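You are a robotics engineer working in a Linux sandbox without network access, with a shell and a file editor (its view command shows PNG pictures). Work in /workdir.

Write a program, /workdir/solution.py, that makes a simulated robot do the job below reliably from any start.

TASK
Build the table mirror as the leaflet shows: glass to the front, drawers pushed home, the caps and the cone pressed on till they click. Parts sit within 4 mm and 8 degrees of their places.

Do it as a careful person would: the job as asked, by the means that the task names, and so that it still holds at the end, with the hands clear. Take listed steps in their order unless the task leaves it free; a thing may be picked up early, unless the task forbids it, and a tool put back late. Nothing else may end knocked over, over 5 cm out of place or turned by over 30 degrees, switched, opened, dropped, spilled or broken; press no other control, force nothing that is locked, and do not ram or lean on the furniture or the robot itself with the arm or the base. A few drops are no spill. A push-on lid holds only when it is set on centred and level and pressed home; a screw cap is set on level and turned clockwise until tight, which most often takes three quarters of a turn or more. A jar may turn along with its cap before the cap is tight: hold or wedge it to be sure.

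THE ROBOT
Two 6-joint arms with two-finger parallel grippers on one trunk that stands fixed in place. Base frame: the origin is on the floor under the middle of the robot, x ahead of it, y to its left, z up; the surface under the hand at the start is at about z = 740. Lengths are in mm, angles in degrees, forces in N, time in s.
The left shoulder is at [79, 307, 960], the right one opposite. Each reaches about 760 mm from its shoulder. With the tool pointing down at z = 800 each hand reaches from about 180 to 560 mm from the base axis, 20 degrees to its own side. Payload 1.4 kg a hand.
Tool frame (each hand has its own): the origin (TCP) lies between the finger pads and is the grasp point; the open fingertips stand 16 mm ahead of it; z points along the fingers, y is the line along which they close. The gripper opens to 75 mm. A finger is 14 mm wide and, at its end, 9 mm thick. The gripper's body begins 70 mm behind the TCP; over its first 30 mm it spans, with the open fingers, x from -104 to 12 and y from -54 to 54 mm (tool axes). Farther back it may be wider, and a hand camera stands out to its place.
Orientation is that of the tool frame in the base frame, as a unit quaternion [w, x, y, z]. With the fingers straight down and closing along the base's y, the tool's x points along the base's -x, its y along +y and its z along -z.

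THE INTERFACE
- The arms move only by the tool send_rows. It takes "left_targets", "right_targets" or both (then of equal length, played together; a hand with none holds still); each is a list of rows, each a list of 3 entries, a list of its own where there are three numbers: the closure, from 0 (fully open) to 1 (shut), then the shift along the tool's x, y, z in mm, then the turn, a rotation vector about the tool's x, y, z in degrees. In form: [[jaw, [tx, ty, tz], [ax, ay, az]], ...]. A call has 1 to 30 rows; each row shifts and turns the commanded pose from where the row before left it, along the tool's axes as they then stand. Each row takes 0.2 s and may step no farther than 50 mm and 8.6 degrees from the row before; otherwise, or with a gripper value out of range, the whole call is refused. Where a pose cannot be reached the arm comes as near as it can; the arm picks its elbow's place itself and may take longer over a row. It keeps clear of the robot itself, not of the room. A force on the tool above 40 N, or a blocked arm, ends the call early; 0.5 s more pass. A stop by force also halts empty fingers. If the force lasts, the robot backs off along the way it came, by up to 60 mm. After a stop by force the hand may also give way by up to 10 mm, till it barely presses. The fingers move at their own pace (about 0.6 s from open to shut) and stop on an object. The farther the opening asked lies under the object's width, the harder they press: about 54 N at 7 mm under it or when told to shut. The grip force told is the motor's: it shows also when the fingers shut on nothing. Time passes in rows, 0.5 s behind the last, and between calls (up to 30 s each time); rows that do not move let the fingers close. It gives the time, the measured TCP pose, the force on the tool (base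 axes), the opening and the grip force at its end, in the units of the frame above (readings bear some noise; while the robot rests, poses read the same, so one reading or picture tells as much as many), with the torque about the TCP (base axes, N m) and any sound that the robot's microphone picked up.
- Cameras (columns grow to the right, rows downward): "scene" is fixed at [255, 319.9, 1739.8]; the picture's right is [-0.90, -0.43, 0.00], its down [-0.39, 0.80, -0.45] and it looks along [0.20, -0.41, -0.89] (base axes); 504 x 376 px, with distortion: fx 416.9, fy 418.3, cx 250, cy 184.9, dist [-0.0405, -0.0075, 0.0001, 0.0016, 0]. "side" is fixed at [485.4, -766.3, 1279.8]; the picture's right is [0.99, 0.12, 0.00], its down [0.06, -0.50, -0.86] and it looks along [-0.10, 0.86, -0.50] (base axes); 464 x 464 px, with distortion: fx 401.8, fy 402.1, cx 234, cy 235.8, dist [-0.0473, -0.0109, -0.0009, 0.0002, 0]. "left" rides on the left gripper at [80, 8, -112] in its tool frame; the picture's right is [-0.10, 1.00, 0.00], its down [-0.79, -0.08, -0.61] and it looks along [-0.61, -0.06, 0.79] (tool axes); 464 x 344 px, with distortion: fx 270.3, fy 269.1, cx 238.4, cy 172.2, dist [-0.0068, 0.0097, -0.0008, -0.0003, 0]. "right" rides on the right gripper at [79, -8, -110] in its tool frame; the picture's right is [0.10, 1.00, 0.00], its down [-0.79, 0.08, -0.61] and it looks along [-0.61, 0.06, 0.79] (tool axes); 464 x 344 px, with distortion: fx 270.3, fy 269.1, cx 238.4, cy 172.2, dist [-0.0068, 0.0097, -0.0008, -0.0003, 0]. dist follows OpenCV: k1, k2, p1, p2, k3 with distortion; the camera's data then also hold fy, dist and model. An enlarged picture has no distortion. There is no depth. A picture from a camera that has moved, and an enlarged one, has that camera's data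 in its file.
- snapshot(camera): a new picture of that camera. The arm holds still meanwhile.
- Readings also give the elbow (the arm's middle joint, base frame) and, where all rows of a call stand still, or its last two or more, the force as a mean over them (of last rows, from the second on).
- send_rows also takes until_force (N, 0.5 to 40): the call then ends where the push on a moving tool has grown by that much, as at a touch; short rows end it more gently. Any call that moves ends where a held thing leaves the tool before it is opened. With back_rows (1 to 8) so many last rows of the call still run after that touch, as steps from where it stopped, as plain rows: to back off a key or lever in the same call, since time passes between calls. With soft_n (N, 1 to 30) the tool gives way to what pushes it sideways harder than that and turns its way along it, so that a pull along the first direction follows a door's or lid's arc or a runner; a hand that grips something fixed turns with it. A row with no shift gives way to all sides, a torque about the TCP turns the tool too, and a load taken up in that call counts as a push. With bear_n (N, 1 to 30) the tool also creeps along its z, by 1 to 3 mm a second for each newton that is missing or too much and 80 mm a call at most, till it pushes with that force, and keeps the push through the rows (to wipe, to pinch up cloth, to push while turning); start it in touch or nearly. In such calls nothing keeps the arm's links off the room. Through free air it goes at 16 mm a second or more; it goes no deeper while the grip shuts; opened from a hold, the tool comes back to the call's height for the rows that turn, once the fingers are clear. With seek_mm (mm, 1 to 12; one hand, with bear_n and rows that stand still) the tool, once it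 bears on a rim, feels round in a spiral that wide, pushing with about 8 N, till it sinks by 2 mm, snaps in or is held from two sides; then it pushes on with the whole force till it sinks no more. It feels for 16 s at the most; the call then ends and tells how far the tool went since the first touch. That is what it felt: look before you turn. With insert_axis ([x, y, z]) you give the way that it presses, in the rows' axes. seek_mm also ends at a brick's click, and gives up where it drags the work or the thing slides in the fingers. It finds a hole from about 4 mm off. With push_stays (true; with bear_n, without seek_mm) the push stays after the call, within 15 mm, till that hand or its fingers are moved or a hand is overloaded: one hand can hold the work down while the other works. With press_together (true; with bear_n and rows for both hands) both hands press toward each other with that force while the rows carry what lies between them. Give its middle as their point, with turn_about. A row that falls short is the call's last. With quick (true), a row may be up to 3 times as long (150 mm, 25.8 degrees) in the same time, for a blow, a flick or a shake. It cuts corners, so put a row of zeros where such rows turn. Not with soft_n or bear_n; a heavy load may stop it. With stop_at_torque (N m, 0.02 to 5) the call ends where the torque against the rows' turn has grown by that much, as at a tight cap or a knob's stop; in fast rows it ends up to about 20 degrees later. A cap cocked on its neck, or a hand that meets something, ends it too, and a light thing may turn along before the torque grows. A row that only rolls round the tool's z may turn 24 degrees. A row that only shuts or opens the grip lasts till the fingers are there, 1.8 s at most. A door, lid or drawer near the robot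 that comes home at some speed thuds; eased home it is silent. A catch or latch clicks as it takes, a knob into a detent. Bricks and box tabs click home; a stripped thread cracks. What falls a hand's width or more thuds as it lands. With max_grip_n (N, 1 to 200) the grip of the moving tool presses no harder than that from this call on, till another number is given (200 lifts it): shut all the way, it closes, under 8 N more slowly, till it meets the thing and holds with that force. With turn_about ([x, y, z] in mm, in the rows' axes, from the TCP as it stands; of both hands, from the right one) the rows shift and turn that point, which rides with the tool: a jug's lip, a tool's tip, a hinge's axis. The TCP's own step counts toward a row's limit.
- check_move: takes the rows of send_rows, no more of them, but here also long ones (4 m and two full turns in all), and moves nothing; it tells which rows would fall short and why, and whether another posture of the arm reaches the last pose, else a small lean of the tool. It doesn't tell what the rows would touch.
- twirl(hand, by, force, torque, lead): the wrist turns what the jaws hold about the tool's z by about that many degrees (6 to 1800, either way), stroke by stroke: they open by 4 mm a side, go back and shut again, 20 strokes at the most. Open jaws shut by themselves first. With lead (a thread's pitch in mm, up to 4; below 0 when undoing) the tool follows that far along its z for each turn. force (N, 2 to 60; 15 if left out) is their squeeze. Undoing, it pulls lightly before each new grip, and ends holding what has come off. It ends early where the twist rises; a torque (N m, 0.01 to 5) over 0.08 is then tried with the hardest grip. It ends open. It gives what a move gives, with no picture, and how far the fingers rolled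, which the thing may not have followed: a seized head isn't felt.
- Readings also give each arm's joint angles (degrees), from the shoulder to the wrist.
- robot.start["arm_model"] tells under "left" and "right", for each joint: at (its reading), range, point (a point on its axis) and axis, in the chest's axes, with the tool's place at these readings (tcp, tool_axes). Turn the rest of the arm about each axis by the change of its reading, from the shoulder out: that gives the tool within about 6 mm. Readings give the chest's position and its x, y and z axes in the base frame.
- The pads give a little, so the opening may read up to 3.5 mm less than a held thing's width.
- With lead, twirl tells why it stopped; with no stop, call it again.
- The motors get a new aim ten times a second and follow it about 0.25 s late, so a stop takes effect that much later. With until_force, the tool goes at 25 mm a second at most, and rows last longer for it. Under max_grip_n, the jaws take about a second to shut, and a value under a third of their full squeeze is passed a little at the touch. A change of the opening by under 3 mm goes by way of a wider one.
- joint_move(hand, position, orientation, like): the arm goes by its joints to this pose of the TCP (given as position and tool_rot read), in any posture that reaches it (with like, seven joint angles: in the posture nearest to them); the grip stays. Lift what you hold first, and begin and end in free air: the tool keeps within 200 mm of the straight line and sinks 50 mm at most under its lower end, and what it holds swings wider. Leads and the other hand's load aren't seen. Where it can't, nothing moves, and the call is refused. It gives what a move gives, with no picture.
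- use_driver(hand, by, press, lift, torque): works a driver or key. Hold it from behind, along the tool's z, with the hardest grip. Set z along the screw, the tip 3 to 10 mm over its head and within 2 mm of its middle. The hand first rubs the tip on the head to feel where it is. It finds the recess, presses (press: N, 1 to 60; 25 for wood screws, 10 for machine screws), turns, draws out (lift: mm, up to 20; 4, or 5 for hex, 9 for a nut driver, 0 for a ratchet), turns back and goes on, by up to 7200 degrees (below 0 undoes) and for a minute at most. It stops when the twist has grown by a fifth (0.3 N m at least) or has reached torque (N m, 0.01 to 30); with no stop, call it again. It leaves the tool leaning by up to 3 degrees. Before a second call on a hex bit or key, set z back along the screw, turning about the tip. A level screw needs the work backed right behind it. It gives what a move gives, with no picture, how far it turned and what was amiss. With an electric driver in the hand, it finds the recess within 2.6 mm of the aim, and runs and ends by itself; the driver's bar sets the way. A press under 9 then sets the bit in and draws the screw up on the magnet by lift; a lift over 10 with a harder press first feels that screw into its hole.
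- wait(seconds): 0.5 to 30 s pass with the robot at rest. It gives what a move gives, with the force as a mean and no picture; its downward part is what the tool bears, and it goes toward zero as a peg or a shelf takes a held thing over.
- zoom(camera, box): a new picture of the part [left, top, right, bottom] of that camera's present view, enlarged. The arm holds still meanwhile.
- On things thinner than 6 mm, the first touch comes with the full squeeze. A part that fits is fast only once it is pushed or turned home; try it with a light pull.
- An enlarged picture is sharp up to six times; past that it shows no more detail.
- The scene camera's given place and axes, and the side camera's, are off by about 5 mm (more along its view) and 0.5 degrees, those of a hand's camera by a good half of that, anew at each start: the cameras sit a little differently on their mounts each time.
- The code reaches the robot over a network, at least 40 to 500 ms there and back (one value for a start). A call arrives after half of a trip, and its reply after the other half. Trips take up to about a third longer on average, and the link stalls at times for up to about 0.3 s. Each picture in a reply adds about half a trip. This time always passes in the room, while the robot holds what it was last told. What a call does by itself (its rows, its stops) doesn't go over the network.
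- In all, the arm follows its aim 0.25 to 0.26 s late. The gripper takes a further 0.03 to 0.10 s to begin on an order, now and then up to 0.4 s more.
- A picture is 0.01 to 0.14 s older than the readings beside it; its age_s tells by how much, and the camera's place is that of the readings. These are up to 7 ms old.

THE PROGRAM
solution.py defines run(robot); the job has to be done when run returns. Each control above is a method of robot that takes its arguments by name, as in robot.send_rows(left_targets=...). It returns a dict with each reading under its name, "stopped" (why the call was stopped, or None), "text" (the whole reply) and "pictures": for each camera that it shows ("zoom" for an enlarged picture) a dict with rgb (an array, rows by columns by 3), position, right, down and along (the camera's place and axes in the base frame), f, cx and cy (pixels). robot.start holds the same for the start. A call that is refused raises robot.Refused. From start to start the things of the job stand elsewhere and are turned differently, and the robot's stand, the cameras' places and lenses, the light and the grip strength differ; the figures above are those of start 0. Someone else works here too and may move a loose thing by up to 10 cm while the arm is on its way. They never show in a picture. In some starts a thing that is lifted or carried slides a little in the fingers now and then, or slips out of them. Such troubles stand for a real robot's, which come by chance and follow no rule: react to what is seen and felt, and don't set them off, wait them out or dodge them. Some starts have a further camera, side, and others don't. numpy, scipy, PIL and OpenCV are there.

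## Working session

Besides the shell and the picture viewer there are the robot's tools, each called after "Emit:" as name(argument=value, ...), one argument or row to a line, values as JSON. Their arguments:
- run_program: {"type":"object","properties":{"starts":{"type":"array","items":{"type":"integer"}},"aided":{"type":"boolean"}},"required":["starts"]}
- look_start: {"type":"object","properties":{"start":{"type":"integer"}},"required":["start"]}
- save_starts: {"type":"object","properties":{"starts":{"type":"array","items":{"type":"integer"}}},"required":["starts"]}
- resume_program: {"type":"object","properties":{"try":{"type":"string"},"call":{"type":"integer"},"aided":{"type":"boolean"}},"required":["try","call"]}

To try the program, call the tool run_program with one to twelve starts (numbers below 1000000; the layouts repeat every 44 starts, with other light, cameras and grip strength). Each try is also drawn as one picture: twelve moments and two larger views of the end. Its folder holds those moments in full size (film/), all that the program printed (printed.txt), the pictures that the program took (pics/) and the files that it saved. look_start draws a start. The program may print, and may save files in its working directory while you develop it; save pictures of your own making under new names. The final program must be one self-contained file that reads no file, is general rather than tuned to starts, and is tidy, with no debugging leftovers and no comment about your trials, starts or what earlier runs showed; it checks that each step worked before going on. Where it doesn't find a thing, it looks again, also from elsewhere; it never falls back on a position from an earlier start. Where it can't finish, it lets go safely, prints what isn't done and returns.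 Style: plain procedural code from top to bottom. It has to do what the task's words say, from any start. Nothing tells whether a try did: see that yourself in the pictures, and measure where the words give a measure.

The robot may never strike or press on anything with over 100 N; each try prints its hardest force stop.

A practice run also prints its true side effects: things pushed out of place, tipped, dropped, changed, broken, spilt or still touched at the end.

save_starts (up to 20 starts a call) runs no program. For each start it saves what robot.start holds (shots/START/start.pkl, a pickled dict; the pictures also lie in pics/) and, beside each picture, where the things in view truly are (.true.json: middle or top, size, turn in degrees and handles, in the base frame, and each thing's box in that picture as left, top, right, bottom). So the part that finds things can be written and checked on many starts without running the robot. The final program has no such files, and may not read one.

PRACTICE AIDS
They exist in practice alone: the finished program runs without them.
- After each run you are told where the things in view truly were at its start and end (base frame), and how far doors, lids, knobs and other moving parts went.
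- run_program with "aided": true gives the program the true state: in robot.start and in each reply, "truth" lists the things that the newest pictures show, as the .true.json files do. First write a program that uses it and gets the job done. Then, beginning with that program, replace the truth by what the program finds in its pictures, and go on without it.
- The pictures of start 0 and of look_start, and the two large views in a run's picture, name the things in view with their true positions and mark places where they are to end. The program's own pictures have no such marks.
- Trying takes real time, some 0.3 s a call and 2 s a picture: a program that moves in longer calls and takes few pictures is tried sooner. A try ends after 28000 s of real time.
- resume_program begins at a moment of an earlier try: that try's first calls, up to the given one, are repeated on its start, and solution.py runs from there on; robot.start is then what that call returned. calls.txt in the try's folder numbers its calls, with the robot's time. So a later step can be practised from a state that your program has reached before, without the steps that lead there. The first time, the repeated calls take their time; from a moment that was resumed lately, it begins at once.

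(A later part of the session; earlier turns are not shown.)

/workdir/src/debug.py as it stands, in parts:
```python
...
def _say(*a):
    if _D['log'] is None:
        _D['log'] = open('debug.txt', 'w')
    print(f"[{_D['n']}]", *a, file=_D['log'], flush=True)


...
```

```bash
cd /workdir && cat src/move.py src/plan.py
```

```text
from cell import *


# ---------------------------------------------------------------- keeping clear

def block(xs, ys, zs):
    return make_shape([(box(xs, ys, zs), '')], step=200, skin_step=500)


# the table, the board, and the space beside the board in which other things may stand (in the board's frame)
GROUND = [block((-900, 900), (-200, 900), (-90, -8)), block((-300, 300), (-150, 150), (-20, 0))]
LEFT_OF = [block((-400, 0), (-140, 330), (-8, 85)), block((-400, -50), (-140, 330), (-8, 142))]
RIGHT_OF = block((0, 400), (-200, 330), (-8, 45))
BEHIND = make_shape([(np.vstack([box((-260, 280), (0, 300), (-8,)), box((-260, 280), (70, 300), (260,))]), '')],
                    step=200, skin_step=500)


def note_elbow_room():
    """The table is bare as far out as a part lies on it, and a little farther."""
    pts = np.vstack([apply(inv(PLACE['board']) @ PLACE[name], shape_of(name)['corners']) for name in PLACE if name != 'board'])
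    left, back = JOB.get('elbow room', (-325, 195))
    JOB['elbow room'] = min(left, pts[:, 0].min() - 34), max(back, pts[:, 1].max() + 25)


def hand_at(hand, T, gap):
    return gripper_at(T, gap) + [(SHAPES['camera'], T @ ARM[hand]['mount'])]


def room_round(pieces, but=(), far=25.0):
    """Least distance, up to far, of the (shape, pose) pieces from the things and from what is beside the board."""
    probes = np.vstack([apply(T, shape['probes']) for shape, T in pieces])
    left, back = JOB['elbow room']
    walls = [(LEFT_OF[0], (left, 0, 0)), (LEFT_OF[1], (left, 0, 0)), (RIGHT_OF, (335, 0, 0)), (BEHIND, (0, back, 0))]
    return min([distance_to(shape, PLACE['board'] @ pose(at), probes, far) + 4 for shape, at in walls]
               + [distance_between(piece, thing(name), far) for piece in pieces for name in PLACE
                  if name != 'board' and name not in but])


def over_ground(pieces):
    probes = np.vstack([apply(T, shape['probes']) for shape, T in pieces])
    return min(distance_to(shape, PLACE['board'], probes) for shape in GROUND)


def arm_room(hand, T, but=()):
    """Least distance of the wrist and the forearm from the things."""
    frames = links(hand, inverse(hand, T))
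    elbow, wrist, last = (frames[i][:3, 3] for i in (2, 3, 4))
    pts = np.array([last, wrist, 0.7 * wrist + 0.3 * elbow])
    return min(distance_to(*thing(name), pts, 80) for name in PLACE if name not in but) - 42


def clearance(hand, T):
    pieces = hand_at(hand, T, ARM[hand]['gap']) + load_of(hand, T)
    return min(room_round(pieces), over_ground(pieces), arm_room(hand, T))


# ---------------------------------------------------------------- moving

def jaw_of(hand):
    return 1 - ARM[hand]['gap'] / 75 if HELD.get('hand') != hand else 1.0


def rows_through(hand, joints):
    rows, last = [], read_pose(hand)
    for q in joints:
        T = forward(hand, q)
        rows.append([float(jaw_of(hand)), (inv(last) @ T)[:3, 3].tolist(), rotvec(inv(last) @ T).tolist()])
        last = T
    return rows


def play(hand, rows, **options):
    """Send the rows; tells whether they were stopped at a touch that was asked for."""
    for first in range(0, len(rows), 30):
        stopped = command('send_rows', **{hand + '_targets': rows[first:first + 30]}, **options)['stopped']
        if HELD.get('hand') == hand and read_gap(hand) < HELD['width'] - 5.5:
            raise Trouble(f"the {HELD['name']} has left the fingers")
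        if stopped and 'until_force' not in options:
            raise Trouble(f'the {hand} arm was stopped: {stopped}')
        if stopped:
            return True
    return False


def line(A, B, step):
    distance, angle = gap_between(A, B)
    n = int(max(distance / step, angle / min(5, step / 4))) + 1
    return np.array([blend(A, B, (i + 1) / n) for i in range(n)])


def slide(hand, T, step=12.0, **options):
    """Go straight to the true pose T."""
    return play(hand, rows_through(hand, joints_for(hand, line(tool_pose(hand), T, step))), **options)


def move_to(hand, T, step=12.0, within=0.6, tries=4):
    """Go straight to T and take up what the soft joints leave over."""
    for _ in range(tries):
        distance, angle = gap_between(tool_pose(hand), T)
        if distance < within and angle < within / 1.5:
            break
        slide(hand, T, step)


def set_gap(hand, gap):
    ARM[hand]['gap'] = float(np.clip(gap, 0, 75))
    play(hand, [[jaw_of(hand), [0, 0, 0], [0, 0, 0]]])


def raised(hand, T, height):
    """T lifted, and drawn toward the shoulder as far as the reach asks."""
    inward = unit((BASE_X - T[0, 3], SIDE[hand] * BASE_Y - T[1, 3], 0))
    poses = np.array([shifted(T, height * UP + d * inward) for d in range(0, 200, 10)])
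    return poses[np.minimum(margin_of(joints_for(hand, poses)), 4).argmax()]


def leg(hand, qa, qb, step=24.0):
    """Joint angles from one posture to another: along a straight line where the joints allow it."""
    joints = np.vstack([qa, joints_for(hand, line(pose_at(hand, qa), pose_at(hand, qb), step))])
    if np.abs(np.diff(joints, axis=0)).max() < 12 and margin_of(joints).min() > min(margin_of(joints[[0, -1]]).min(), 4) - 1:
        return joints[1:]
    turn = np.abs(qb - qa)
    return np.linspace(qa, qb, int(max(turn[:3].sum() * 8 / step, turn.sum() / 7)) + 2)[1:]


def route(hand, goal):
    """The lowest way to the goal that keeps clear, as joint angles, with its least clearance."""
    start = tool_pose(hand)
    enough = min(16, clearance(hand, start) - 2, clearance(hand, goal) - 2)
    top, best = max(start[2, 3], goal[2, 3]), (-99.0, None)
    for height in (None, 0, 25, 50, 85, 125, 170):
        stops = [] if height is None else [raised(hand, T, top + height - T[2, 3]) for T in (start, goal)]
        postures = [read_joints(hand)] + [joints_for(hand, T) for T in stops + [goal]]
        joints = np.vstack([leg(hand, a, b) for a, b in zip(postures, postures[1:])])
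        room = 99.0
        for q in joints:
            room = min(room, clearance(hand, pose_at(hand, q)))
            if room < best[0]:
                break
        best = max(best, (room, joints), key=lambda b: b[0])
        if best[0] >= enough:
            break
    return best[1], best[0] - min(enough, 5)


def travel(hand, goal):
    joints, room = route(hand, goal)
    if room < 0:
        raise Trouble(f'the {hand} hand has no free way')
    play(hand, rows_through(hand, joints))


def park(hand):
    if np.abs(read_joints(hand) - PARKED).max() < 4:
        return
    if 'board' in PLACE:
        travel(hand, pose_at(hand, PARKED))
    else:
        play(hand, rows_through(hand, np.linspace(read_joints(hand), PARKED, 24)[1:]))


def viewpoint(hand, spot, distance, headings, pitches=(0, 12, 24)):
    """A free pose from which the hand's camera sees the spot a little above the fingers, or None."""
    sight = apply(ARM[hand]['mount'], distance * unit((0, -0.2, 1)))
    poses = [tool_down((0, 0, 0), heading, pitch) for heading in headings for pitch in pitches]
    poses = [shifted(T, spot - apply(T, sight)) for T in poses]
    return next((T for T in poses if margin_of(joints_for(hand, T)) > 6 and clearance(hand, T) > 20), None)
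from move import *


# ---------------------------------------------------------------- choosing hand, grip and place

BACK = 48.0      # how far a hand stands back from its grip to look


def grip(at, heading, pitch, width, cost, seats=True):
    """A way to hold a part: the pads' middle at a point of it."""
    return {'G': tool_down(at, heading, pitch) @ pose((0, 0, -3)), 'width': width, 'cost': cost, 'seats': seats}


def grips_of(kind):
    if kind == 'chest':
        return [grip(at + (68,), heading, pitch, 22.4, abs(pitch - 10) / 30 + (heading % 180 == 0) * 0.6)
                for at in SOCKETS for heading in (0, 90, 180, 270) for pitch in (-12, 0, 12, 24, 36)]
    if kind == 'drawer':
        return ([grip((0, 12, 17), 90, pitch, 58, abs(pitch - 32) / 12) for pitch in (26, 32, 38, 44)]
                + [grip((0, y, 17), heading, pitch, 58, abs(pitch - 15) / 30 + abs(y - 45) / 60, False)
                   for y in (18, 45, 72) for heading in (90, -90) for pitch in (-12, 0, 15, 30, 40)]
                + [grip(at, heading + turn, pitch, 3, 3, False) for turn in (0, 180) for pitch in (0, 15, 30, 40)
                   for at, heading in (((0, 88.5, 24), 0), ((-27.5, 45, 24), 90), ((27.5, 45, 24), 90))])
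    if kind == 'post':
        return [grip((0, 0, 66), heading, pitch, 13.8, abs(pitch - 24) / 20 + heading / 900)
                for heading in (0, 90) for pitch in (0, 12, 24, 36, 48)]
    if kind == 'mirror':
        return [grip(rot((0, side * angle, 0)) @ (0, 0, 46), 90 + 90 * side, pitch, 9.8, abs(angle) / 40 + (pitch < 0) * 0.5)
                for side in (-1, 1) for pitch, angle in ((-30, 0), (-30, -25), (-15, 0), (0, 0), (15, 0), (30, 0), (30, 25),
                                                         (45, 20), (45, 40), (56, 40))]
    height, width = {'dish': (19.5, 44.2), 'cone': (16, 23.8), 'cap': (15.5, 26.6)}[kind]
    return [grip((0, 0, height), 0, pitch, width, abs(pitch - 12) / 25) for pitch in (0, 12, 22, 30, 37, 44)]


GRIPS = {kind_of(name): grips_of(kind_of(name)) for name in PARTS}


def twins(name):
    """The turns of a part that leave it the same."""
    step = 15 if kind_of(name) in ROUND else 180 if kind_of(name) == 'post' else 360
    return np.array([pose(turn=(0, 0, yaw)) for yaw in range(0, 360, step)])


def pick_turns(name):
    """The turns in which a part may be taken, with their costs: the mirror may be rocked in its stand."""
    if name == 'mirror':
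        leans = np.array([0, 5, 9, 12, 15])
        return np.array([pose(turn=(lean, 0, 0)) for lean in leans]), (leans / 6) ** 2
    return twins(name), np.zeros(len(twins(name)))


def lift_of(name, T):
    """The shift that frees a part at pose T."""
    return T[..., :3, 2] * 22 if name == 'mirror' else UP * (27 if kind_of(name) == 'post' else 20)


def opening(name, way):
    return min(75, way['width'] + (38 if name == 'mirror' else 20))


def along(T, shift):
    out = np.array(T)
    out[..., :3, 3] += shift
    return out


def reach_cost(hand, poses):
    margin = np.min([margin_of(joints_for(hand, T)) for T in poses], axis=0)
    return np.where(margin > 0, np.maximum(16 - margin, 0) ** 2 / 40, np.inf)


def stops_of(part, way, shift):
    """Tool poses at a part's pose (or poses): holding it, with it shifted clear, and standing back from it."""
    T = part @ way['G']
    return T, along(T, shift), T @ pose((0, 0, -BACK))


def room_cost(room):
    return np.inf if room < 2.5 else max(14 - room, 0) ** 2 / 25


def pick_room(hand, name, way, part):
    stops = stops_of(part, way, lift_of(name, part))
    return min(min(room_round(hand_at(hand, T, opening(name, way)), [name]), arm_room(hand, T),
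                   over_ground(hand_at(hand, T, 0)[2:]) - 6) for T in stops)


def place_room(hand, name, way, part, shift, onto):
    stops, shape = stops_of(part, way, shift), shape_of(name)
    hands = [hand_at(hand, T, min(75, way['width'] + 10)) for T in stops]
    room = min(min(room_round(pieces[2:], [name]), arm_room(hand, T, [name]), over_ground(pieces[2:]) - 6,
                   room_round(pieces[:2], [name] + onto), room_round(pieces[:2], [name]) + 7 * bool(onto))
               for T, pieces in zip(stops, hands))
    return min(room, room_round([(shape, part), (shape, along(part, shift))], [name] + onto + SEATED * bool(onto)))


def reach_table(name, parts, shift, ways):
    """Cost of reaching each pose of a part with each hand and grip."""
    return np.array([[reach_cost(hand, stops_of(parts, way, shift)) for way in ways] for hand in SIDE])


def plan_carry(name, goals, costs, shift, onto=(), then=None):
    """The best hand, grip, turn to take the part in and goal to bring it to (along -shift), or None.

    then gives a further cost for a goal; it is asked only about the promising ones.
    """
    ways = [way for way in GRIPS[kind_of(name)] if way['seats'] or not onto]
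    turns, turn_costs = pick_turns(name)
    starts = PLACE[name] @ turns
    taking = reach_table(name, starts, lift_of(name, starts), ways) + turn_costs + [[way['cost']] for way in ways]
    leaving = reach_table(name, goals, shift, ways) + costs
    checked = set()
    while len(checked) < 400:
        total = taking.min(axis=2) + leaving.min(axis=2)
        h, w = np.unravel_index(total.argmin(), total.shape)
        hand, i, j = list(SIDE)[h], taking[h, w].argmin(), leaving[h, w].argmin()
        if np.isinf(total[h, w]):
            break
        if ('take', h, w, i) not in checked:
            checked.add(('take', h, w, i))
            taking[h, w, i] += room_cost(pick_room(hand, name, ways[w], starts[i]))
        elif ('leave', h, w, j) not in checked:
            checked.add(('leave', h, w, j))
            leaving[h, w, j] += room_cost(place_room(hand, name, ways[w], goals[j], shift, list(onto)))
        elif then and ('then', j) not in checked:
            alike = np.flatnonzero(np.abs((goals - goals[j])[:, :3] / (0.1, 0.1, 0.1, 35)).max(axis=(1, 2)) < 1)
            further = then(goals[j]) - costs[j]
            leaving[:, :, alike] += np.where(alike == j, further, min(further, 5))
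            checked.add(('then', j))
        else:
            return {'hand': hand, 'way': ways[w], 'turn': turns[i], 'goal': goals[j], 'cost': total[h, w]}
    return None


def free_room(name, poses, but=(), outline_pts=None):
    """How far a part at each pose would lie from the other things; below 0 where it is off the board."""
    cell, corner, board = 3.0, np.array([-420.0, -330.0]), inv(PLACE['board'])
    free = np.ones((220, 280), np.uint8)
    for other in PLACE:
        if other not in ('board', name, *but):
            pts = (apply(board @ PLACE[other], shape_of(other)['corners'])[:, :2] - corner) / cell
            cv2.fillConvexPoly(free, cv2.convexHull(pts.round().astype(np.int32)), 0)
    distance = cv2.distanceTransform(free, cv2.DIST_L2, 5) * cell
    own = shape_of(name)['probes'] if outline_pts is None else outline_pts
    own = own[np.unique(np.round(own[:, :2] / 12), axis=0, return_index=True)[1]]
    pts = ((board @ poses)[:, :2] @ np.c_[own, np.ones(len(own))].T).transpose(0, 2, 1)
    i, j = np.clip((pts - corner) / cell, 0, (279, 219)).round().astype(int).transpose(2, 0, 1)
    off_board = (np.abs(pts) > (294, 144)).any(axis=(1, 2))
    return np.where(off_board & (outline_pts is None), -1, distance[j, i].min(axis=1))


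def board_poses(step, yaws):
    spots = box(np.arange(-270, 271, step), np.arange(-120, 121, step), (0,))
    return PLACE['board'] @ np.array([pose(p, (0, 0, yaw)) for p in spots for yaw in yaws])


LANE = box(np.linspace(-110, 110, 20), np.linspace(-175, 55, 20), (0,))     # what the work needs round the chest


def chest_costs(poses):
    """How ill each pose of the chest suits the work: it should face the robot, near it, with room in front."""
    room = free_room('chest', poses, ['dish'] + SEATED)
    by_drawers = free_room('chest', poses, [name for name in PLACE if name not in DRAWERS] + SEATED)
    lane = free_room('chest', poses, ['dish', *DRAWERS] + SEATED, LANE)
    away = np.hypot((poses[:, 0, 3] - 365) / 45, (poses[:, 1, 3] + 10) / 90)
    askew = np.degrees(np.arctan2(-poses[:, 1, 1], poses[:, 0, 1])) / 12
    return np.where(room < 5, np.inf, away ** 2 + askew ** 2 + (lane < 3) * 3
                    + np.maximum(22 - room, 0) ** 2 / 40 + np.maximum(45 - by_drawers, 0) ** 2 / 100)


def spare_poses(name, avoid=None):
    """Free poses on the board for putting a part by, with their costs."""
    round_ = kind_of(name) in ROUND
    poses = board_poses(30, (0,) if round_ else range(0, 360, 30))
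    room = free_room(name, poses)
    middles = poses @ np.r_[shape_of(name)['middle'], 1]
    costs = np.maximum(30 - room, 0) ** 2 / 100 + np.linalg.norm(middles[:, :3] - middle_of(*thing(name)), axis=1) / 150
    keep = room > 8
    if avoid is not None:
        keep &= np.linalg.norm(middles[:, None, :2] - avoid[None, :, :2], axis=2).min(axis=1) > shape_of(name)['radius'] + 10
    return poses[keep], costs[keep]


def plan_detour(name, goals, costs, shift, onto=(), avoid=None):
    """A plan to put the part by where it can be taken again for one of the goals."""
    poses, spare_costs = spare_poses(name, avoid)
    poses, spare_costs = (poses[:, None] @ twins(name)).reshape(-1, 4, 4), np.repeat(spare_costs, len(twins(name)))
    ways = [way for way in GRIPS[kind_of(name)] if way['seats'] or not onto]
    onward = (reach_table(name, goals, shift, ways) + costs).min(axis=2) + [way['cost'] for way in ways]
    onward = (reach_table(name, poses, lift_of(name, poses), ways) + onward[:, :, None]).min(axis=(0, 1))
    if kind_of(name) in ROUND:
        onward = np.repeat(onward.reshape(-1, len(twins(name))).min(axis=1), len(twins(name)))

    def then(spot):
        here, PLACE[name] = PLACE[name], spot
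        plan = plan_carry(name, goals, costs, shift, onto)
        PLACE[name] = here
        return plan['cost'] + spare_costs[np.abs(poses - spot).sum(axis=(1, 2)).argmin()] if plan else np.inf

    return plan_carry(name, poses, spare_costs + onward, 20 * UP, then=then) if len(poses) else None
```

```bash
cd /workdir && cat src/job.py src/debug.py tools/build.py tools/replay.py
```

```text
from plan import *


# ---------------------------------------------------------------- taking and putting down

def survey():
    """Park the arms and find everything with the fixed cameras."""
    for hand in SIDE:
        park(hand)
    names = ['chest', *DRAWERS, 'stand'] + PARTS[1:4] + PARTS[7:]
    for camera in ('scene', 'side'):
        view = overview(camera) if camera == 'scene' or camera in JOB['robot'].start['pictures'] else None
        if view is not None:
            take_stock(view, names)
            note_elbow_room()
        names = [name for name in names if name not in PLACE]
        if not names:
            return
    raise Trouble('not found: ' + ', '.join(names))


def calibrate(hand):
    """Learn where the hand and its camera truly are from looks at the board."""
    s, cov, good = SIDE[hand], None, 0
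    for x, y, heading, gap in ((190, -20, 15, 75), (70, -40, 55, 52), (170, -60, -20, 75), (120, 0, 35, 75), (220, -70, 0, 75)):
        spot = apply(PLACE['board'], (-s * x, y, 20))
        T = next((T for T in (viewpoint(hand, spot, d, [-s * heading], (6, 16, 26)) for d in (310, 340, 280)) if T is not None), None)
        if T is None:
            continue
        ARM[hand]['gap'] = gap
        travel(hand, T)
        if good < 2:
            cov = tune_mount(hand, cov)
        good += look(hand) is not None
        if good == 3:
            ARM[hand]['tuned'] = True
            return
    raise Trouble(f'the {hand} camera cannot make out the board')


def ready(hand):
    for other in SIDE:
        if other != hand:
            park(other)
    if not ARM[hand].get('tuned'):
        calibrate(hand)


def take(name, plan):
    hand, way = plan['hand'], plan['way']

    def stops():
        part = PLACE[name] @ plan['turn']
        return stops_of(part, way, lift_of(name, part))

    ARM[hand]['gap'] = opening(name, way)
    for _ in range(4):
        travel(hand, stops()[2])
        if not look(hand, [name], apply(stops()[0], box((-25, 25), (-35, 35), (-15, 15)))):
            raise Trouble(f'the {name} is not where it was')
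        if np.less(gap_between(tool_pose(hand), stops()[2]), (9, 5)).all():
            break
    move_to(hand, stops()[2], within=1.5)
    if slide(hand, stops()[0] @ pose((0, 0, -6)), 8, until_force=18):
        raise Trouble(f'the hand met something on its way to the {name}')
    if not look(hand, [name], ()):
        raise Trouble(f'the {name} is not between the fingers')
    held, lifted, _ = stops()
    move_to(hand, held, 5, 0.8)
    play(hand, [[1.0, [0, 0, 0], [0, 0, 0]]], max_grip_n=40)
    if abs(read_gap(hand) - way['width'] + 1.5) > 4:
        raise Trouble(f'the fingers did not close on the {name}')
    off = inv(tool_pose(hand)) @ held
    off = pose(off[:3, 3] * (1, 0, 1), rotvec(off) * (0, 1, 0))
    HELD.update(hand=hand, name=name, T=off @ inv(way['G']), width=way['width'], cov=spread(1, 0.7, 1, 0.6, 1.5, 0.6),
                origin=PLACE.pop(name) @ plan['turn'])
    slide(hand, lifted, 7)


def line_up(goal, shift, watch, spots, within=0.7):
    """Hold the part clear of its goal by the shift, and correct by sight till it is true.

    goal gives the part's pose from what is known at the time; spots are the points of the part to watch.
    """
    hand = HELD['hand']
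    travel(hand, shifted(goal(), shift + 6 * unit(shift)) @ inv(HELD['T']))
    for _ in range(5):
        near = np.vstack([apply(goal(), spots), apply(tool_pose(hand) @ HELD['T'], spots)])
        if look(hand, watch, near) != watch:
            raise Trouble(f"the place for the {HELD['name']} is not where it was")
        if not HELD['seen']:
            raise Trouble(f"the {HELD['name']} is not seen in the fingers")
        off = apply(tool_pose(hand) @ HELD['T'], spots) - apply(goal(), spots)
        off = np.linalg.norm(np.cross(off, unit(shift)), axis=1).max()
        move_to(hand, shifted(goal(), shift) @ inv(HELD['T']), 6, 0.5)
        if off < 2.5 * within:
            return


def let_go(rest=None):
    """Open the fingers and stand back from the part."""
    hand, name, width = HELD['hand'], HELD['name'], HELD['width']
    PLACE[name] = tool_pose(hand) @ HELD['T'] if rest is None else rest
    DOUBT[name] = leeway(name, 2, 2) + spread(0, 0, 1, 1, 1, 0)
    HELD.clear()
    set_gap(hand, width + 10)
    slide(hand, tool_pose(hand) @ pose((0, 0, -BACK)), 9)


def put_down(goal):
    hand, name = HELD['hand'], HELD['name']
    line_up(lambda: goal, 14 * UP, [], shape_of(name)['corners'], 2)
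    slide(hand, shifted(goal, -1.5 * UP) @ inv(HELD['T']), 4, until_force=14)
    let_go(goal)
    if not look(hand, [name]):
        raise Trouble(f'the {name} does not stand where it was put')


def fetch(name, goals, costs, shift, onto=(), avoid=None):
    """Take a part so that it can be brought to one of the goals, putting it by on the way if need be."""
    for _ in range(6):
        plan = plan_carry(name, goals, costs, shift, onto)
        direct = plan is not None
        plan = plan or plan_detour(name, goals, costs, shift, onto, avoid)
        if plan is None:
            break
        tuned = ARM[plan['hand']].get('tuned')
        ready(plan['hand'])
        if tuned:
            take(name, plan)
            if direct:
                return plan['goal']
            put_down(plan['goal'])
    raise Trouble(f'the {name} cannot be brought to its place')


# ---------------------------------------------------------------- the leaflet's steps

def lane_of(chest):
    return apply(chest, LANE)


def set_chest():
    """Stand the chest facing the robot, with the dish out of the way."""
    poses = board_poses(10, (-14, -7, 0, 7, 14))
    costs = chest_costs(poses)
    stays = tilt_of(PLACE['chest']) < 1.5 and chest_costs(PLACE['chest'][None])[0] < costs.min() + 4
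    best = PLACE['chest'] if stays else poses[costs.argmin()]
    if 'dish' not in SEATED and np.linalg.norm(lane_of(best) - PLACE['dish'][:3, 3], axis=1).min() < 30:
        spare, spare_costs = spare_poses('dish', lane_of(best))
        goals = (spare[:, None] @ twins('dish')).reshape(-1, 4, 4)
        put_down(fetch('dish', goals, np.repeat(spare_costs, len(twins('dish'))), 20 * UP))
    if not stays:
        near = (np.linalg.norm(poses[:, :3, 3] - best[:3, 3], axis=1) < 25) & (costs < costs.min() + 3)
        put_down(fetch('chest', poses[near], costs[near], 20 * UP))


def bring(name, base, seat, shift, spots, onto=None):
    """Fetch a part and line it up with its seat on the base; gives the part's goal as a function."""
    goals = PLACE[base] @ seat @ twins(name)
    goal = fetch(name, goals, np.zeros(len(goals)), PLACE['chest'][:3, :3] @ shift, onto or [base], lane_of(PLACE['chest']))
    seat = seat @ twins(name)[np.abs(goals - goal).sum(axis=(1, 2)).argmin()]
    line_up(lambda: PLACE[base] @ seat, PLACE['chest'][:3, :3] @ shift, [base], spots)
    return PLACE[base] @ seat


def miss_of(name, goal):
    return gap_between(PLACE[name], goal)


def fit_drawer(name):
    home = pose((DRAWERS[name], -50, BAY_FLOOR))
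    goal = bring(name, 'chest', home @ pose((0, -38, 2)), (0, -60, 0), box((-29, 29), (DRAWER_LENGTH,), (0, 31)))
    hand = HELD['hand']
    slide(hand, goal @ inv(HELD['T']), 5, until_force=14)
    let_go()
    look(hand, [name, 'chest'])
    G = tool_down((0, 0, 0), 90, 38)
    tip = apply(G, (0, 0, 15))
    ARM[hand]['gap'] = 26

    def pusher(y):
        return PLACE['chest'] @ home @ shifted(G, (0, y, 19) - tip)

    travel(hand, pusher(-60))
    look(hand, [name, 'chest'])
    move_to(hand, pusher(-48))
    slide(hand, pusher(-8), 5, until_force=14)
    move_to(hand, pusher(-6), 2)
    look(hand, [name, 'chest'], ())
    for y in (-3, -1, 1, 3, 5, 7):
        slide(hand, pusher(y), 2)
        look(hand, [name, 'chest'], ())
    slide(hand, pusher(-35))
    look(hand, [name, 'chest'])
    SEATED.append(name)


def fit_on_top(name, base, seat, height, spots, press, onto=None):
    goal = bring(name, base, seat, (0, 0, height), spots, onto)
    hand = HELD['hand']
    slide(hand, shifted(goal, -1 * UP) @ inv(HELD['T']), 2.5, until_force=12)
    look(hand, [base], apply(goal, spots))
    if press:
        for _ in range(6):
            slide(hand, shifted(tool_pose(hand), -2 * UP), 2)
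            if 'click' in JOB['now']['text']:
                break
        look(hand, [base], apply(goal, spots))
    let_go()
    look(hand, [name, base])
    SEATED.append(name)


def foot(radius):
    return circle(radius, 0, n=8)


def build():
    survey()
    set_chest()
    while any(name not in SEATED for name in DRAWERS):
        def ease(name):
            goal = PLACE['chest'] @ pose((DRAWERS[name], -88, BAY_FLOOR + 2))
            plan = plan_carry(name, goal[None], 0, -60 * goal[:3, 1], ['chest'])
            return plan['cost'] if plan else 1000 + np.linalg.norm(lane_of(PLACE['chest']) - middle_of(*thing(name)), axis=1).min()
        fit_drawer(min((name for name in DRAWERS if name not in SEATED), key=ease))
    fit_on_top('cone', 'chest', pose(PEG + (CHEST_TOP,)), 13, foot(12), True)
    fit_on_top('dish', 'chest', pose(RING + (CHEST_TOP,)), 10, foot(22), False)
    posts = sorted(('post 1', 'post 2'), key=lambda name: -PLACE[name][1, 3])
    for name, socket in zip(posts, SOCKETS):
        fit_on_top(name, 'chest', pose(socket + (CHEST_TOP,)), 28, square((0, 0), 7, (0, 22)), False)
    fit_on_top('mirror', 'chest', pose((0, SOCKETS[0][1], CHEST_TOP + POST_HEIGHT - FORK_DEPTH + TAB_HALF)), 38,
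               box((-80, 80), (0,), (-TAB_HALF,)), False, posts)
    caps = sorted(('cap 1', 'cap 2'), key=lambda name: -PLACE[name][1, 3])
    for name, post in zip(caps, posts):
        fit_on_top(name, post, pose((0, 0, POST_HEIGHT - 9)), 15, foot(13), True, [post, 'mirror'])


def run(robot):
    cv2.setNumThreads(1)
    begin(robot)
    try:
        build()
    except Trouble as trouble:
        print('Not done:', trouble)
        return
    for hand in SIDE:
        park(hand)
# ================================================================ development only
import pickle as _pk, time as _time, os as _os, traceback as _tb, zlib as _zl
np.set_printoptions(precision=1, suppress=True, linewidth=220)
_D = {'n': 0, 'log': None, 'rec': None, 'truth': {}, 'looks': 0, 't0': _time.time(), 'views': [], 'depth': 0}


def _say(*a):
    if _D['log'] is None:
        _D['log'] = open('debug.txt', 'w')
    print(f"[{_D['n']}]", *a, file=_D['log'], flush=True)


def _truth_of(name):
    key = {'chest': 'chest', 'mirror': 'round', 'drawer': name.split()[0] + ' mini', 'post': 'mirror post', 'cap': 'post cap',
           'dish': 'dish', 'cone': 'cone', 'stand': 'stand', 'board': 'board'}[kind_of(name)]
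    return [t for t in _D.get('last', []) if key in t['name']]


def _rel(name, T):
    """estimate and truth in the chest's frame"""
    if 'chest' not in PLACE and HELD.get('name') != 'chest':
        return ''
    C = PLACE.get('chest', T)
    mid = lambda n, X: apply(X, (0, 0, 37) if n == 'chest' else shape_of(n)['middle'])
    est = mid(name, T)
    if name == 'chest':
        tr = _truth_of(name)
        return f"est {est} y{yaw_of(T):.1f} t{tilt_of(T):.1f}" + (f" true {tr[0]['centre']} y{tr[0]['yaw']} t{tr[0]['tilt']}" if tr else '')
    out = f"inchest {apply(inv(C), T[:3, 3])} r{rotvec(inv(C) @ T)}"
    tc, tr = _truth_of('chest'), _truth_of(name)
    if tc and tr:
        off = np.array(tc[0]['centre']) - mid('chest', C)
        t = min(tr, key=lambda t: np.linalg.norm(t['centre'] - off - est))
        out += f" err {(est + off - t['centre']) @ C[:3, :3]} ttilt {t.get('tilt')}"
    return out


_command = command
def command(control, **kw):
    _D['n'] += 1
    r = _command(control, **kw)
    if _D['rec'] is None:
        _D['rec'] = open('replies.pkl', 'wb') if not _os.environ.get('REPLAY') else False
        if _D['rec']:
            _pk.dump(JOB['robot'].start, _D['rec'])
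    if _D['rec']:
        slim = dict(r, pictures={c: dict(p, rgb=cv2.imencode('.png', p['rgb'])[1]) for c, p in r.get('pictures', {}).items()})
        _pk.dump((control, kw, slim), _D['rec']); _D['rec'].flush()
    if r.get('truth'):
        _D['last'] = r['truth']
    if control in ('send_rows', 'wait'):
        h = 'left' if 'left_targets' in kw else 'right'
        rows = kw.get(h + '_targets', [])
        opts = {k: v for k, v in kw.items() if 'targets' not in k}
        extra = {k: v for k, v in r.items() if not k.startswith(('left', 'right', 'chest')) and k not in ('text', 'clock', 'pictures', 'truth') and v}
        net = np.sum([row[1] for row in rows], axis=0) @ read_pose(h)[:3, :3].T if rows else 0
        _say(f"  {h[0]} {len(rows)} d{net} {opts or ''} p{np.array(r[h + '_position'])} F{np.array(r[h + '_force'])} gap {r[h + '_finger_gap']} {extra or ''}")
    return r


_take_view = take_view
def take_view(camera, box=None):
    v = _take_view(camera, box)
    _D['views'].append(v)
    return v


def _overlay(view, things, others, text=''):
    im = view['rgb'][..., ::-1].copy()
    if things:
        pts, _, _, owner = outline(view, things, others, 5)
        for p in project(view, pts)[0]:
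            cv2.circle(im, (int(p[0] * 16), int(p[1] * 16)), 8, (0, 255, 255), -1, cv2.LINE_AA, 4)
    cv2.putText(im, text, (3, 14), 0, 0.45, (255, 255, 255), 1)
    return im


_match_room = match_room
def match_room(*a):
    _D['fit'] = _match_room(*a)
    return _D['fit']


_locate = locate
def locate(*a, **k):
    r = _locate(*a, **k)
    _D.setdefault('loc', []).append(f"{r['score']:.2f}({r['share']:.2f},{r['colour']:.2f},{r['amount']:.0f})")
    return r


_look = look
def look(hand, names=(), *a, **k):
    _D['views'], _D['loc'], _D['fit'] = [], [], None
    before, was, held = tool_pose(hand), dict(PLACE), HELD.get('T')
    t = _time.time()
    found = _look(hand, names, *a, **k)
    T, fit = tool_pose(hand), _D['fit']
    _say(f"LOOK {hand} {list(names)} -> {found} fix {as_vector(T @ inv(before), T[:3, 3])}"
         + (f" match {fit['matched']:.0f}/{fit['amount'].sum():.0f}" if fit else ''), *_D['loc'], f"{_time.time() - t:.1f}s")
    for n in found or []:
        _say(f"   {n} moved {as_vector(PLACE[n] @ inv(was[n]), middle_of(*thing(n)))} {_rel(n, PLACE[n])}")
    if HELD.get('hand') == hand:
        _say(f"   held {HELD['name']} slid {as_vector(HELD['T'] @ inv(held), np.zeros(3))} {_rel(HELD['name'], T @ HELD['T'])}")
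    ims = []
    for v in _D['views']:
        v['cam'] = T @ ARM[hand]['mount']
        ims.append(_overlay(v, [thing(n) for n in PLACE] + load_of(hand, T), [p + (1.0,) for p in gripper_at(T, read_gap(hand))],
                            f"{_D['n']} {list(names)}"))
    _os.makedirs('dbg', exist_ok=True)
    cv2.imwrite(f"dbg/{_D['n']:04d}.jpg", np.hstack(ims), [1, 90])
    return found


_take_stock = take_stock
def take_stock(view, names):
    _D['loc'] = []
    r = _take_stock(view, names)
    _say('STOCK missing', [n for n in names if n not in PLACE], '; '.join(f"{n} {_rel(n, PLACE[n])}" for n in PLACE if n in ('chest', *SEATED)))
    _os.makedirs('dbg', exist_ok=True)
    cv2.imwrite(f"dbg/{_D['n']:04d}s.jpg", _overlay(view, [thing(n) for n in PLACE], []), [1, 90])
    return r


def _traced(name):
    inner = globals()[name]
    def outer(*a, **k):
        _say(name.upper(), *[x for x in a if isinstance(x, str)],
             *[f"{x['hand']} pitch {np.degrees(np.arccos(-x['way']['G'][2, 2])):.0f} w {x['way']['width']} cost {x['cost']:.1f}"
               for x in a if isinstance(x, dict) and 'way' in x], f"t={_time.time() - _D['t0']:.0f}")
        try:
            return inner(*a, **k)
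        except Trouble as e:
            if not getattr(e, 'said', False):
                _say('TROUBLE', e); e.said = True
            raise
    globals()[name] = outer


for _n in ('survey', 'calibrate', 'take', 'line_up', 'let_go', 'put_down', 'set_chest', 'fit_drawer', 'fit_on_top', 'fetch', 'recover', 'inspect'):
    if _n in globals():
        _traced(_n)

_run = run
def run(robot):
    try:
        _run(robot)
    except Exception:
        _say(_tb.format_exc())
        raise
    _say(f"END t={_time.time() - _D['t0']:.0f} cpu={_time.process_time():.0f}")
"""build.py [debug] : join src/*.py into solution.py"""
import re,sys
ORDER=['geo','kin','shape','parts','see','find','cell','move','plan','job']
def text(debug=False):
    body=[]
    for n in ORDER:
        s=open(f'/workdir/src/{n}.py').read()
        s=re.sub(r'^(from \w[\w.]* import .*|import \w+.*)\n','',s,flags=re.M)
        body.append(s.strip('\n'))
    s=open('/workdir/src/head.txt').read()+'\n\n'+'\n\n\n'.join(body)+'\n'
    if debug: s+='\n\n'+open('/workdir/src/debug.py').read()
    return s
def load(debug=False):
    import types; m=types.ModuleType('sol'); open('/tmp/sol.py','w').write(text(debug)); exec(compile(text(debug),'/tmp/sol.py','exec'),m.__dict__); return m
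if __name__=='__main__':
    open('/workdir/solution.py','w').write(text('debug' in sys.argv))
"""replay.py RUN_DIR : run the present sources on the recorded replies (output in /tmp/replay); import and use replay(dir, stop=N) to halt at call N"""
import sys,os,pickle,cv2; sys.path.insert(0,'/workdir/tools')
import build
class Halt(BaseException): pass
class Fake:
    class Refused(Exception): pass
    def __init__(s,d,stop): s.f=open(d+'/replies.pkl','rb'); s.start=pickle.load(s.f); s.n=0; s.stop=stop
    def __getattr__(s,name):
        def f(**kw):
            if s.n>=s.stop: raise Halt('stop')
            try: c,k,r=pickle.load(s.f)
            except EOFError: raise Halt('end of record')
            s.n+=1
            if c!=name or set(k)!=set(kw): raise Halt(f'diverged at {s.n}: {c} {list(k)} vs {name} {list(kw)}')
            for p in r['pictures'].values(): p['rgb']=cv2.imdecode(p['rgb'],1)
            return r
        return f
def replay(d,stop=10**9,old=False,patch=None):
    d=os.path.abspath(d); os.environ['REPLAY']='1'; os.makedirs('/tmp/replay',exist_ok=True)
    if old:
        import types; m=types.ModuleType('sol'); exec(compile(open(d+'/solution.py').read(),d+'/solution.py','exec'),m.__dict__)
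    else: m=build.load(True)
    os.chdir('/tmp/replay'); r=Fake(d,stop)
    if patch: patch(m)
    try: m.run(r)
    except Halt as e: print(e)
    return m,r
if __name__=='__main__': replay(sys.argv[1])
```

Emit:
run_program(
  starts=[5,0],
  aided=true,
)

```text
start 5: the program crashed; ended at 42 s after 23 calls; force stops 0; side effects: none; picture: runs/007_start5/film.png
truly, at the start (base frame, mm): cream drawer chest middle [430.0, 37.0, 785.0], turned -91.0 degrees; green mini drawer middle [318.0, 284.0, 765.0], turned -91.0 degrees; pink mini drawer middle [465.0, 281.0, 765.0], turned -91.0 degrees; purple mini drawer middle [316.0, 194.0, 765.0], turned -91.0 degrees; gold mirror post middle [392.0, -138.0, 805.0], turned -91.0 degrees; gold mirror post middle [390.0, -218.0, 805.0], turned -91.0 degrees; round pink mirror middle [481.0, -179.0, 812.0], turned -91.0 degrees; blue earring dish middle [311.0, 86.0, 756.0], turned 53.0 degrees; white post cap middle [292.0, -111.0, 759.0], turned -91.0 degrees; white post cap middle [291.0, -171.0, 759.0], turned -91.0 degrees; yellow ring cone middle [273.0, -230.0, 773.0], turned 17.0 degrees; green felt board middle [385.0, 28.0, 744.0], turned -91.0 degrees; wooden parts stand middle [436.0, -179.0, 781.0], turned -91.0 degrees; table mirror leaflet middle [665.0, -53.0, 873.0], turned -92.0 degrees; folded lilac t-shirt middle [419.0, -484.0, 769.0], turned -89.0 degrees; folded lilac t-shirt middle [436.0, -479.0, 749.0], turned -91.0 degrees
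truly, at the end (base frame, mm): cream drawer chest middle [430.0, 37.0, 785.0], turned -91.0 degrees; green mini drawer middle [318.0, 284.0, 765.0], turned -91.0 degrees; pink mini drawer middle [465.0, 281.0, 765.0], turned -91.0 degrees; purple mini drawer middle [316.0, 194.0, 765.0], turned -91.0 degrees; gold mirror post middle [392.0, -138.0, 805.0], turned -91.0 degrees; gold mirror post middle [390.0, -218.0, 805.0], turned -91.0 degrees; round pink mirror middle [481.0, -179.0, 812.0], turned -91.0 degrees; blue earring dish middle [311.0, 86.0, 756.0], turned 53.0 degrees; white post cap middle [292.0, -111.0, 759.0], turned -91.0 degrees; white post cap middle [291.0, -171.0, 759.0], turned -91.0 degrees; yellow ring cone middle [273.0, -230.0, 773.0], turned 17.0 degrees; green felt board middle [385.0, 28.0, 744.0], turned -91.0 degrees; wooden parts stand middle [436.0, -179.0, 781.0], turned -91.0 degrees; folded lilac t-shirt middle [419.0, -484.0, 769.0], turned -89.0 degrees; folded lilac t-shirt middle [436.0, -479.0, 749.0], turned -91.0 degrees; table mirror leaflet middle [665.0, -53.0, 873.0], turned -92.0 degrees
Traceback (most recent call last):
  File "solution.py", line 1896, in run
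    _run(robot)
    ~~~~^^^^^^^
  File "solution.py", line 1743, in run
    build()
    ~~~~~^^
  File "solution.py", line 1720, in build
    set_chest()
    ~~~~~~~~~^^
  File "solution.py", line 1881, in outer
    return inner(*a, **k)
  File "solution.py", line 1651, in set_chest
    put_down(fetch('dish', goals, np.repeat(spare_costs, len(twins('dish'))), 20 * UP))
             ~~~~~^^^^^^^^^^^^^^^^^^^^^^^^^^^^^^^^^^^^^^^^^^^^^^^^^^^^^^^^^^^^^^^^^^^^
  File "solution.py", line 1881, in outer
    return inner(*a, **k)
  File "solution.py", line 1629, in fetch
    take(name, plan)
    ~~~~^^^^^^^^^^^^
  File "solution.py", line 1881, in outer
    return inner(*a, **k)
  File "solution.py", line 1558, in take
    if not look(hand, [name], apply(stops()[0], box((-25, 25), (-35, 35), (-15, 15)))):
           ~~~~^^^^^^^^^^^^^^^^^^^^^^^^^^^^^^^^^^^^^^^^^^^^^^^^^^^^^^^^^^^^^^^^^^^^^^^
  File "solution.py", line 1860, in look
    cv2.imwrite(f"dbg/{_D['n']:04d}.jpg", np.hstack(ims), [1, 90])
                                          ~~~~~~~~~^^^^^
ValueError: all the input array dimensions except for the concatenation axis must match exactly, but along dimension 0, the array at index 0 has size 344 and the array at index 1 has size 348

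start 0: the program crashed; ended at 45 s after 23 calls; force stops 0; side effects: none; picture: runs/007_start0/film.png
truly, at the start (base frame, mm): cream drawer chest middle [517.0, -57.0, 785.0], turned -89.0 degrees; green mini drawer middle [396.0, 186.0, 765.0], turned -89.0 degrees; pink mini drawer middle [543.0, 189.0, 765.0], turned -89.0 degrees; purple mini drawer middle [397.0, 96.0, 765.0], turned -89.0 degrees; gold mirror post middle [485.0, -232.0, 805.0], turned -89.0 degrees; gold mirror post middle [486.0, -312.0, 805.0], turned -89.0 degrees; round pink mirror middle [576.0, -271.0, 812.0], turned -89.0 degrees; blue earring dish middle [373.0, -65.0, 756.0], turned 11.0 degrees; white post cap middle [369.0, -204.0, 759.0], turned -6.0 degrees; white post cap middle [386.0, -269.0, 759.0], turned -89.0 degrees; yellow ring cone middle [387.0, -329.0, 773.0], turned -89.0 degrees; wooden parts stand middle [531.0, -272.0, 781.0], turned -89.0 degrees; white washing basket middle [575.0, 390.0, 785.0], turned 180.0 degrees; lilac t-shirt middle [598.0, 398.0, 788.0]; green felt board middle [472.0, -68.0, 744.0], turned -89.0 degrees; folded lilac t-shirt middle [519.0, -584.0, 769.0], turned -89.0 degrees
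truly, at the end (base frame, mm): cream drawer chest middle [517.0, -57.0, 785.0], turned -89.0 degrees; green mini drawer middle [396.0, 186.0, 765.0], turned -89.0 degrees; pink mini drawer middle [543.0, 189.0, 765.0], turned -89.0 degrees; purple mini drawer middle [397.0, 96.0, 765.0], turned -89.0 degrees; gold mirror post middle [485.0, -232.0, 805.0], turned -89.0 degrees; gold mirror post middle [486.0, -312.0, 805.0], turned -89.0 degrees; round pink mirror middle [576.0, -271.0, 812.0], turned -89.0 degrees; blue earring dish middle [373.0, -65.0, 756.0], turned 11.0 degrees; white post cap middle [369.0, -204.0, 759.0], turned -6.0 degrees; white post cap middle [386.0, -269.0, 759.0], turned -89.0 degrees; yellow ring cone middle [387.0, -329.0, 773.0], turned -89.0 degrees; green felt board middle [472.0, -68.0, 744.0], turned -89.0 degrees; wooden parts stand middle [531.0, -272.0, 781.0], turned -89.0 degrees; table mirror leaflet middle [816.0, -9.0, 873.0], turned -93.0 degrees
Traceback (most recent call last):
  File "solution.py", line 1896, in run
    _run(robot)
    ~~~~^^^^^^^
  File "solution.py", line 1743, in run
    build()
    ~~~~~^^
  File "solution.py", line 1720, in build
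    set_chest()
    ~~~~~~~~~^^
  File "solution.py", line 1881, in outer
    return inner(*a, **k)
  File "solution.py", line 1651, in set_chest
    put_down(fetch('dish', goals, np.repeat(spare_costs, len(twins('dish'))), 20 * UP))
             ~~~~~^^^^^^^^^^^^^^^^^^^^^^^^^^^^^^^^^^^^^^^^^^^^^^^^^^^^^^^^^^^^^^^^^^^^
  File "solution.py", line 1881, in outer
    return inner(*a, **k)
  File "solution.py", line 1629, in fetch
    take(name, plan)
    ~~~~^^^^^^^^^^^^
  File "solution.py", line 1881, in outer
    return inner(*a, **k)
  File "solution.py", line 1558, in take
    if not look(hand, [name], apply(stops()[0], box((-25, 25), (-35, 35), (-15, 15)))):
           ~~~~^^^^^^^^^^^^^^^^^^^^^^^^^^^^^^^^^^^^^^^^^^^^^^^^^^^^^^^^^^^^^^^^^^^^^^^
  File "solution.py", line 1860, in look
    cv2.imwrite(f"dbg/{_D['n']:04d}.jpg", np.hstack(ims), [1, 90])
                                          ~~~~~~~~~^^^^^
ValueError: all the input array dimensions except for the concatenation axis must match exactly, but along dimension 0, the array at index 0 has size 344 and the array at index 1 has size 348
```

```bash
cd /workdir && python3 - <<'E'
s=open('src/debug.py').read()
s=s.replace("""np.hstack(ims), [1, 90])
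    return found""","""np.hstack([im[:344] if len(im) >= 344 else np.pad(im, ((0, 344 - len(im)), (0, 0), (0, 0))) for im in ims]), [1, 90])
    return found""")
s=s.replace("""        _say(_tb.format_exc())
        raise
""","""        _say(_tb.format_exc())
        print('CRASH', _tb.format_exc().splitlines()[-1])
""")
open('src/debug.py','w').write(s)
E
python3 tools/build.py debug; cat runs/007_start5/debug.txt | cut -c1-230 | head -40; ls runs/007_start5 runs/007_start5/dbg
```

```text
[1]   r 0 d0 {'seconds': 0.5} p[ 297.6 -149.6  990.9] F[-0.1  0.1  0.7] gap 75.0 
[3] SURVEY t=2
[4]   l 23 d[-226.1  259.9    9.3]  p[152.5 366.3 997.5] F[-0.1  0.6  0.7] gap 75.0 
[5]   r 23 d[-223.1 -161.8    7.5]  p[ 154.2 -365.3  997.7] F[0.6 0.3 0.8] gap 75.0 
[10] STOCK missing [] chest est [427.2  36.7 784.6] y-91.6 t0.7 true [430.0, 37.0, 785.0] y-91.0 t0
[10] SET_CHEST t=21
[10] FETCH dish t=22
[10] CALIBRATE left t=22
[11]   l 11 d[  73.1 -171.1  -66. ]  p[294.9 240.9 925.2] F[-1.6 -0.3 -0.8] gap 75.0 
[14] LOOK left [] -> [] fix [-3.7  7.6 -0.5  1.5  3.1  3.5] match 564/746 1.8s
[15]   l 9 d[-27.9 -82.5   4.6]  p[304.6 153.6 930.5] F[ 1.3 -1.3  1.1] gap 52.0 
[18] LOOK left [] -> [] fix [-3.6  2.6  0.3  0.5  0.5 -0.2] match 449/571 1.5s
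[19]   l 16 d[-44.6 -20.8   0.4]  p[255.  165.6 929.2] F[ 1.1 -0.9 -1. ] gap 75.3 
[20] LOOK left [] -> [] fix [-1.5 -0.8  0.4  0.1 -0.2 -0. ] match 527/718 1.5s
[20] TAKE dish left pitch 12 w 44.2 cost 1.2 t=42
[21]   l 7 d[  31.9  -97.9 -107.4]  p[296.5  73.4 821.5] F[-1.8  1.4  0.3] gap 64.1 
[23] LOOK left ['dish'] -> ['dish'] fix [ 1.7  0.2  0.1 -0.2 -0.   0.2] match 753/978 0.65(0.93,0.57,82) 3.0s
[23]    dish moved [ 0.8  0.2  0.   0.  -0.3  0. ] inchest [ -46.6 -120.8   -0.2] r[-0.4 -0.7 91.6] err [-1.4 -0.5  0.4] ttilt 0
[23] Traceback (most recent call last):
  File "solution.py", line 1896, in run
    _run(robot)
    ~~~~^^^^^^^
  File "solution.py", line 1743, in run
    build()
    ~~~~~^^
  File "solution.py", line 1720, in build
    set_chest()
    ~~~~~~~~~^^
  File "solution.py", line 1881, in outer
    return inner(*a, **k)
  File "solution.py", line 1651, in set_chest
    put_down(fetch('dish', goals, np.repeat(spare_costs, len(twins('dish'))), 20 * UP))
             ~~~~~^^^^^^^^^^^^^^^^^^^^^^^^^^^^^^^^^^^^^^^^^^^^^^^^^^^^^^^^^^^^^^^^^^^^
  File "solution.py", line 1881, in outer
    return inner(*a, **k)
  File "solution.py", line 1629, in fetch
    take(name, plan)
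    ~~~~^^^^^^^^^^^^
  File "solution.py", line 1881, in outer
    return inner(*a, **k)
runs/007_start5:
calls.txt
dbg
debug.txt
film
film.png
pics
printed.txt
replies.pkl
solution.py

runs/007_start5/dbg:
0010s.jpg
0014.jpg
0018.jpg
0020.jpg
```

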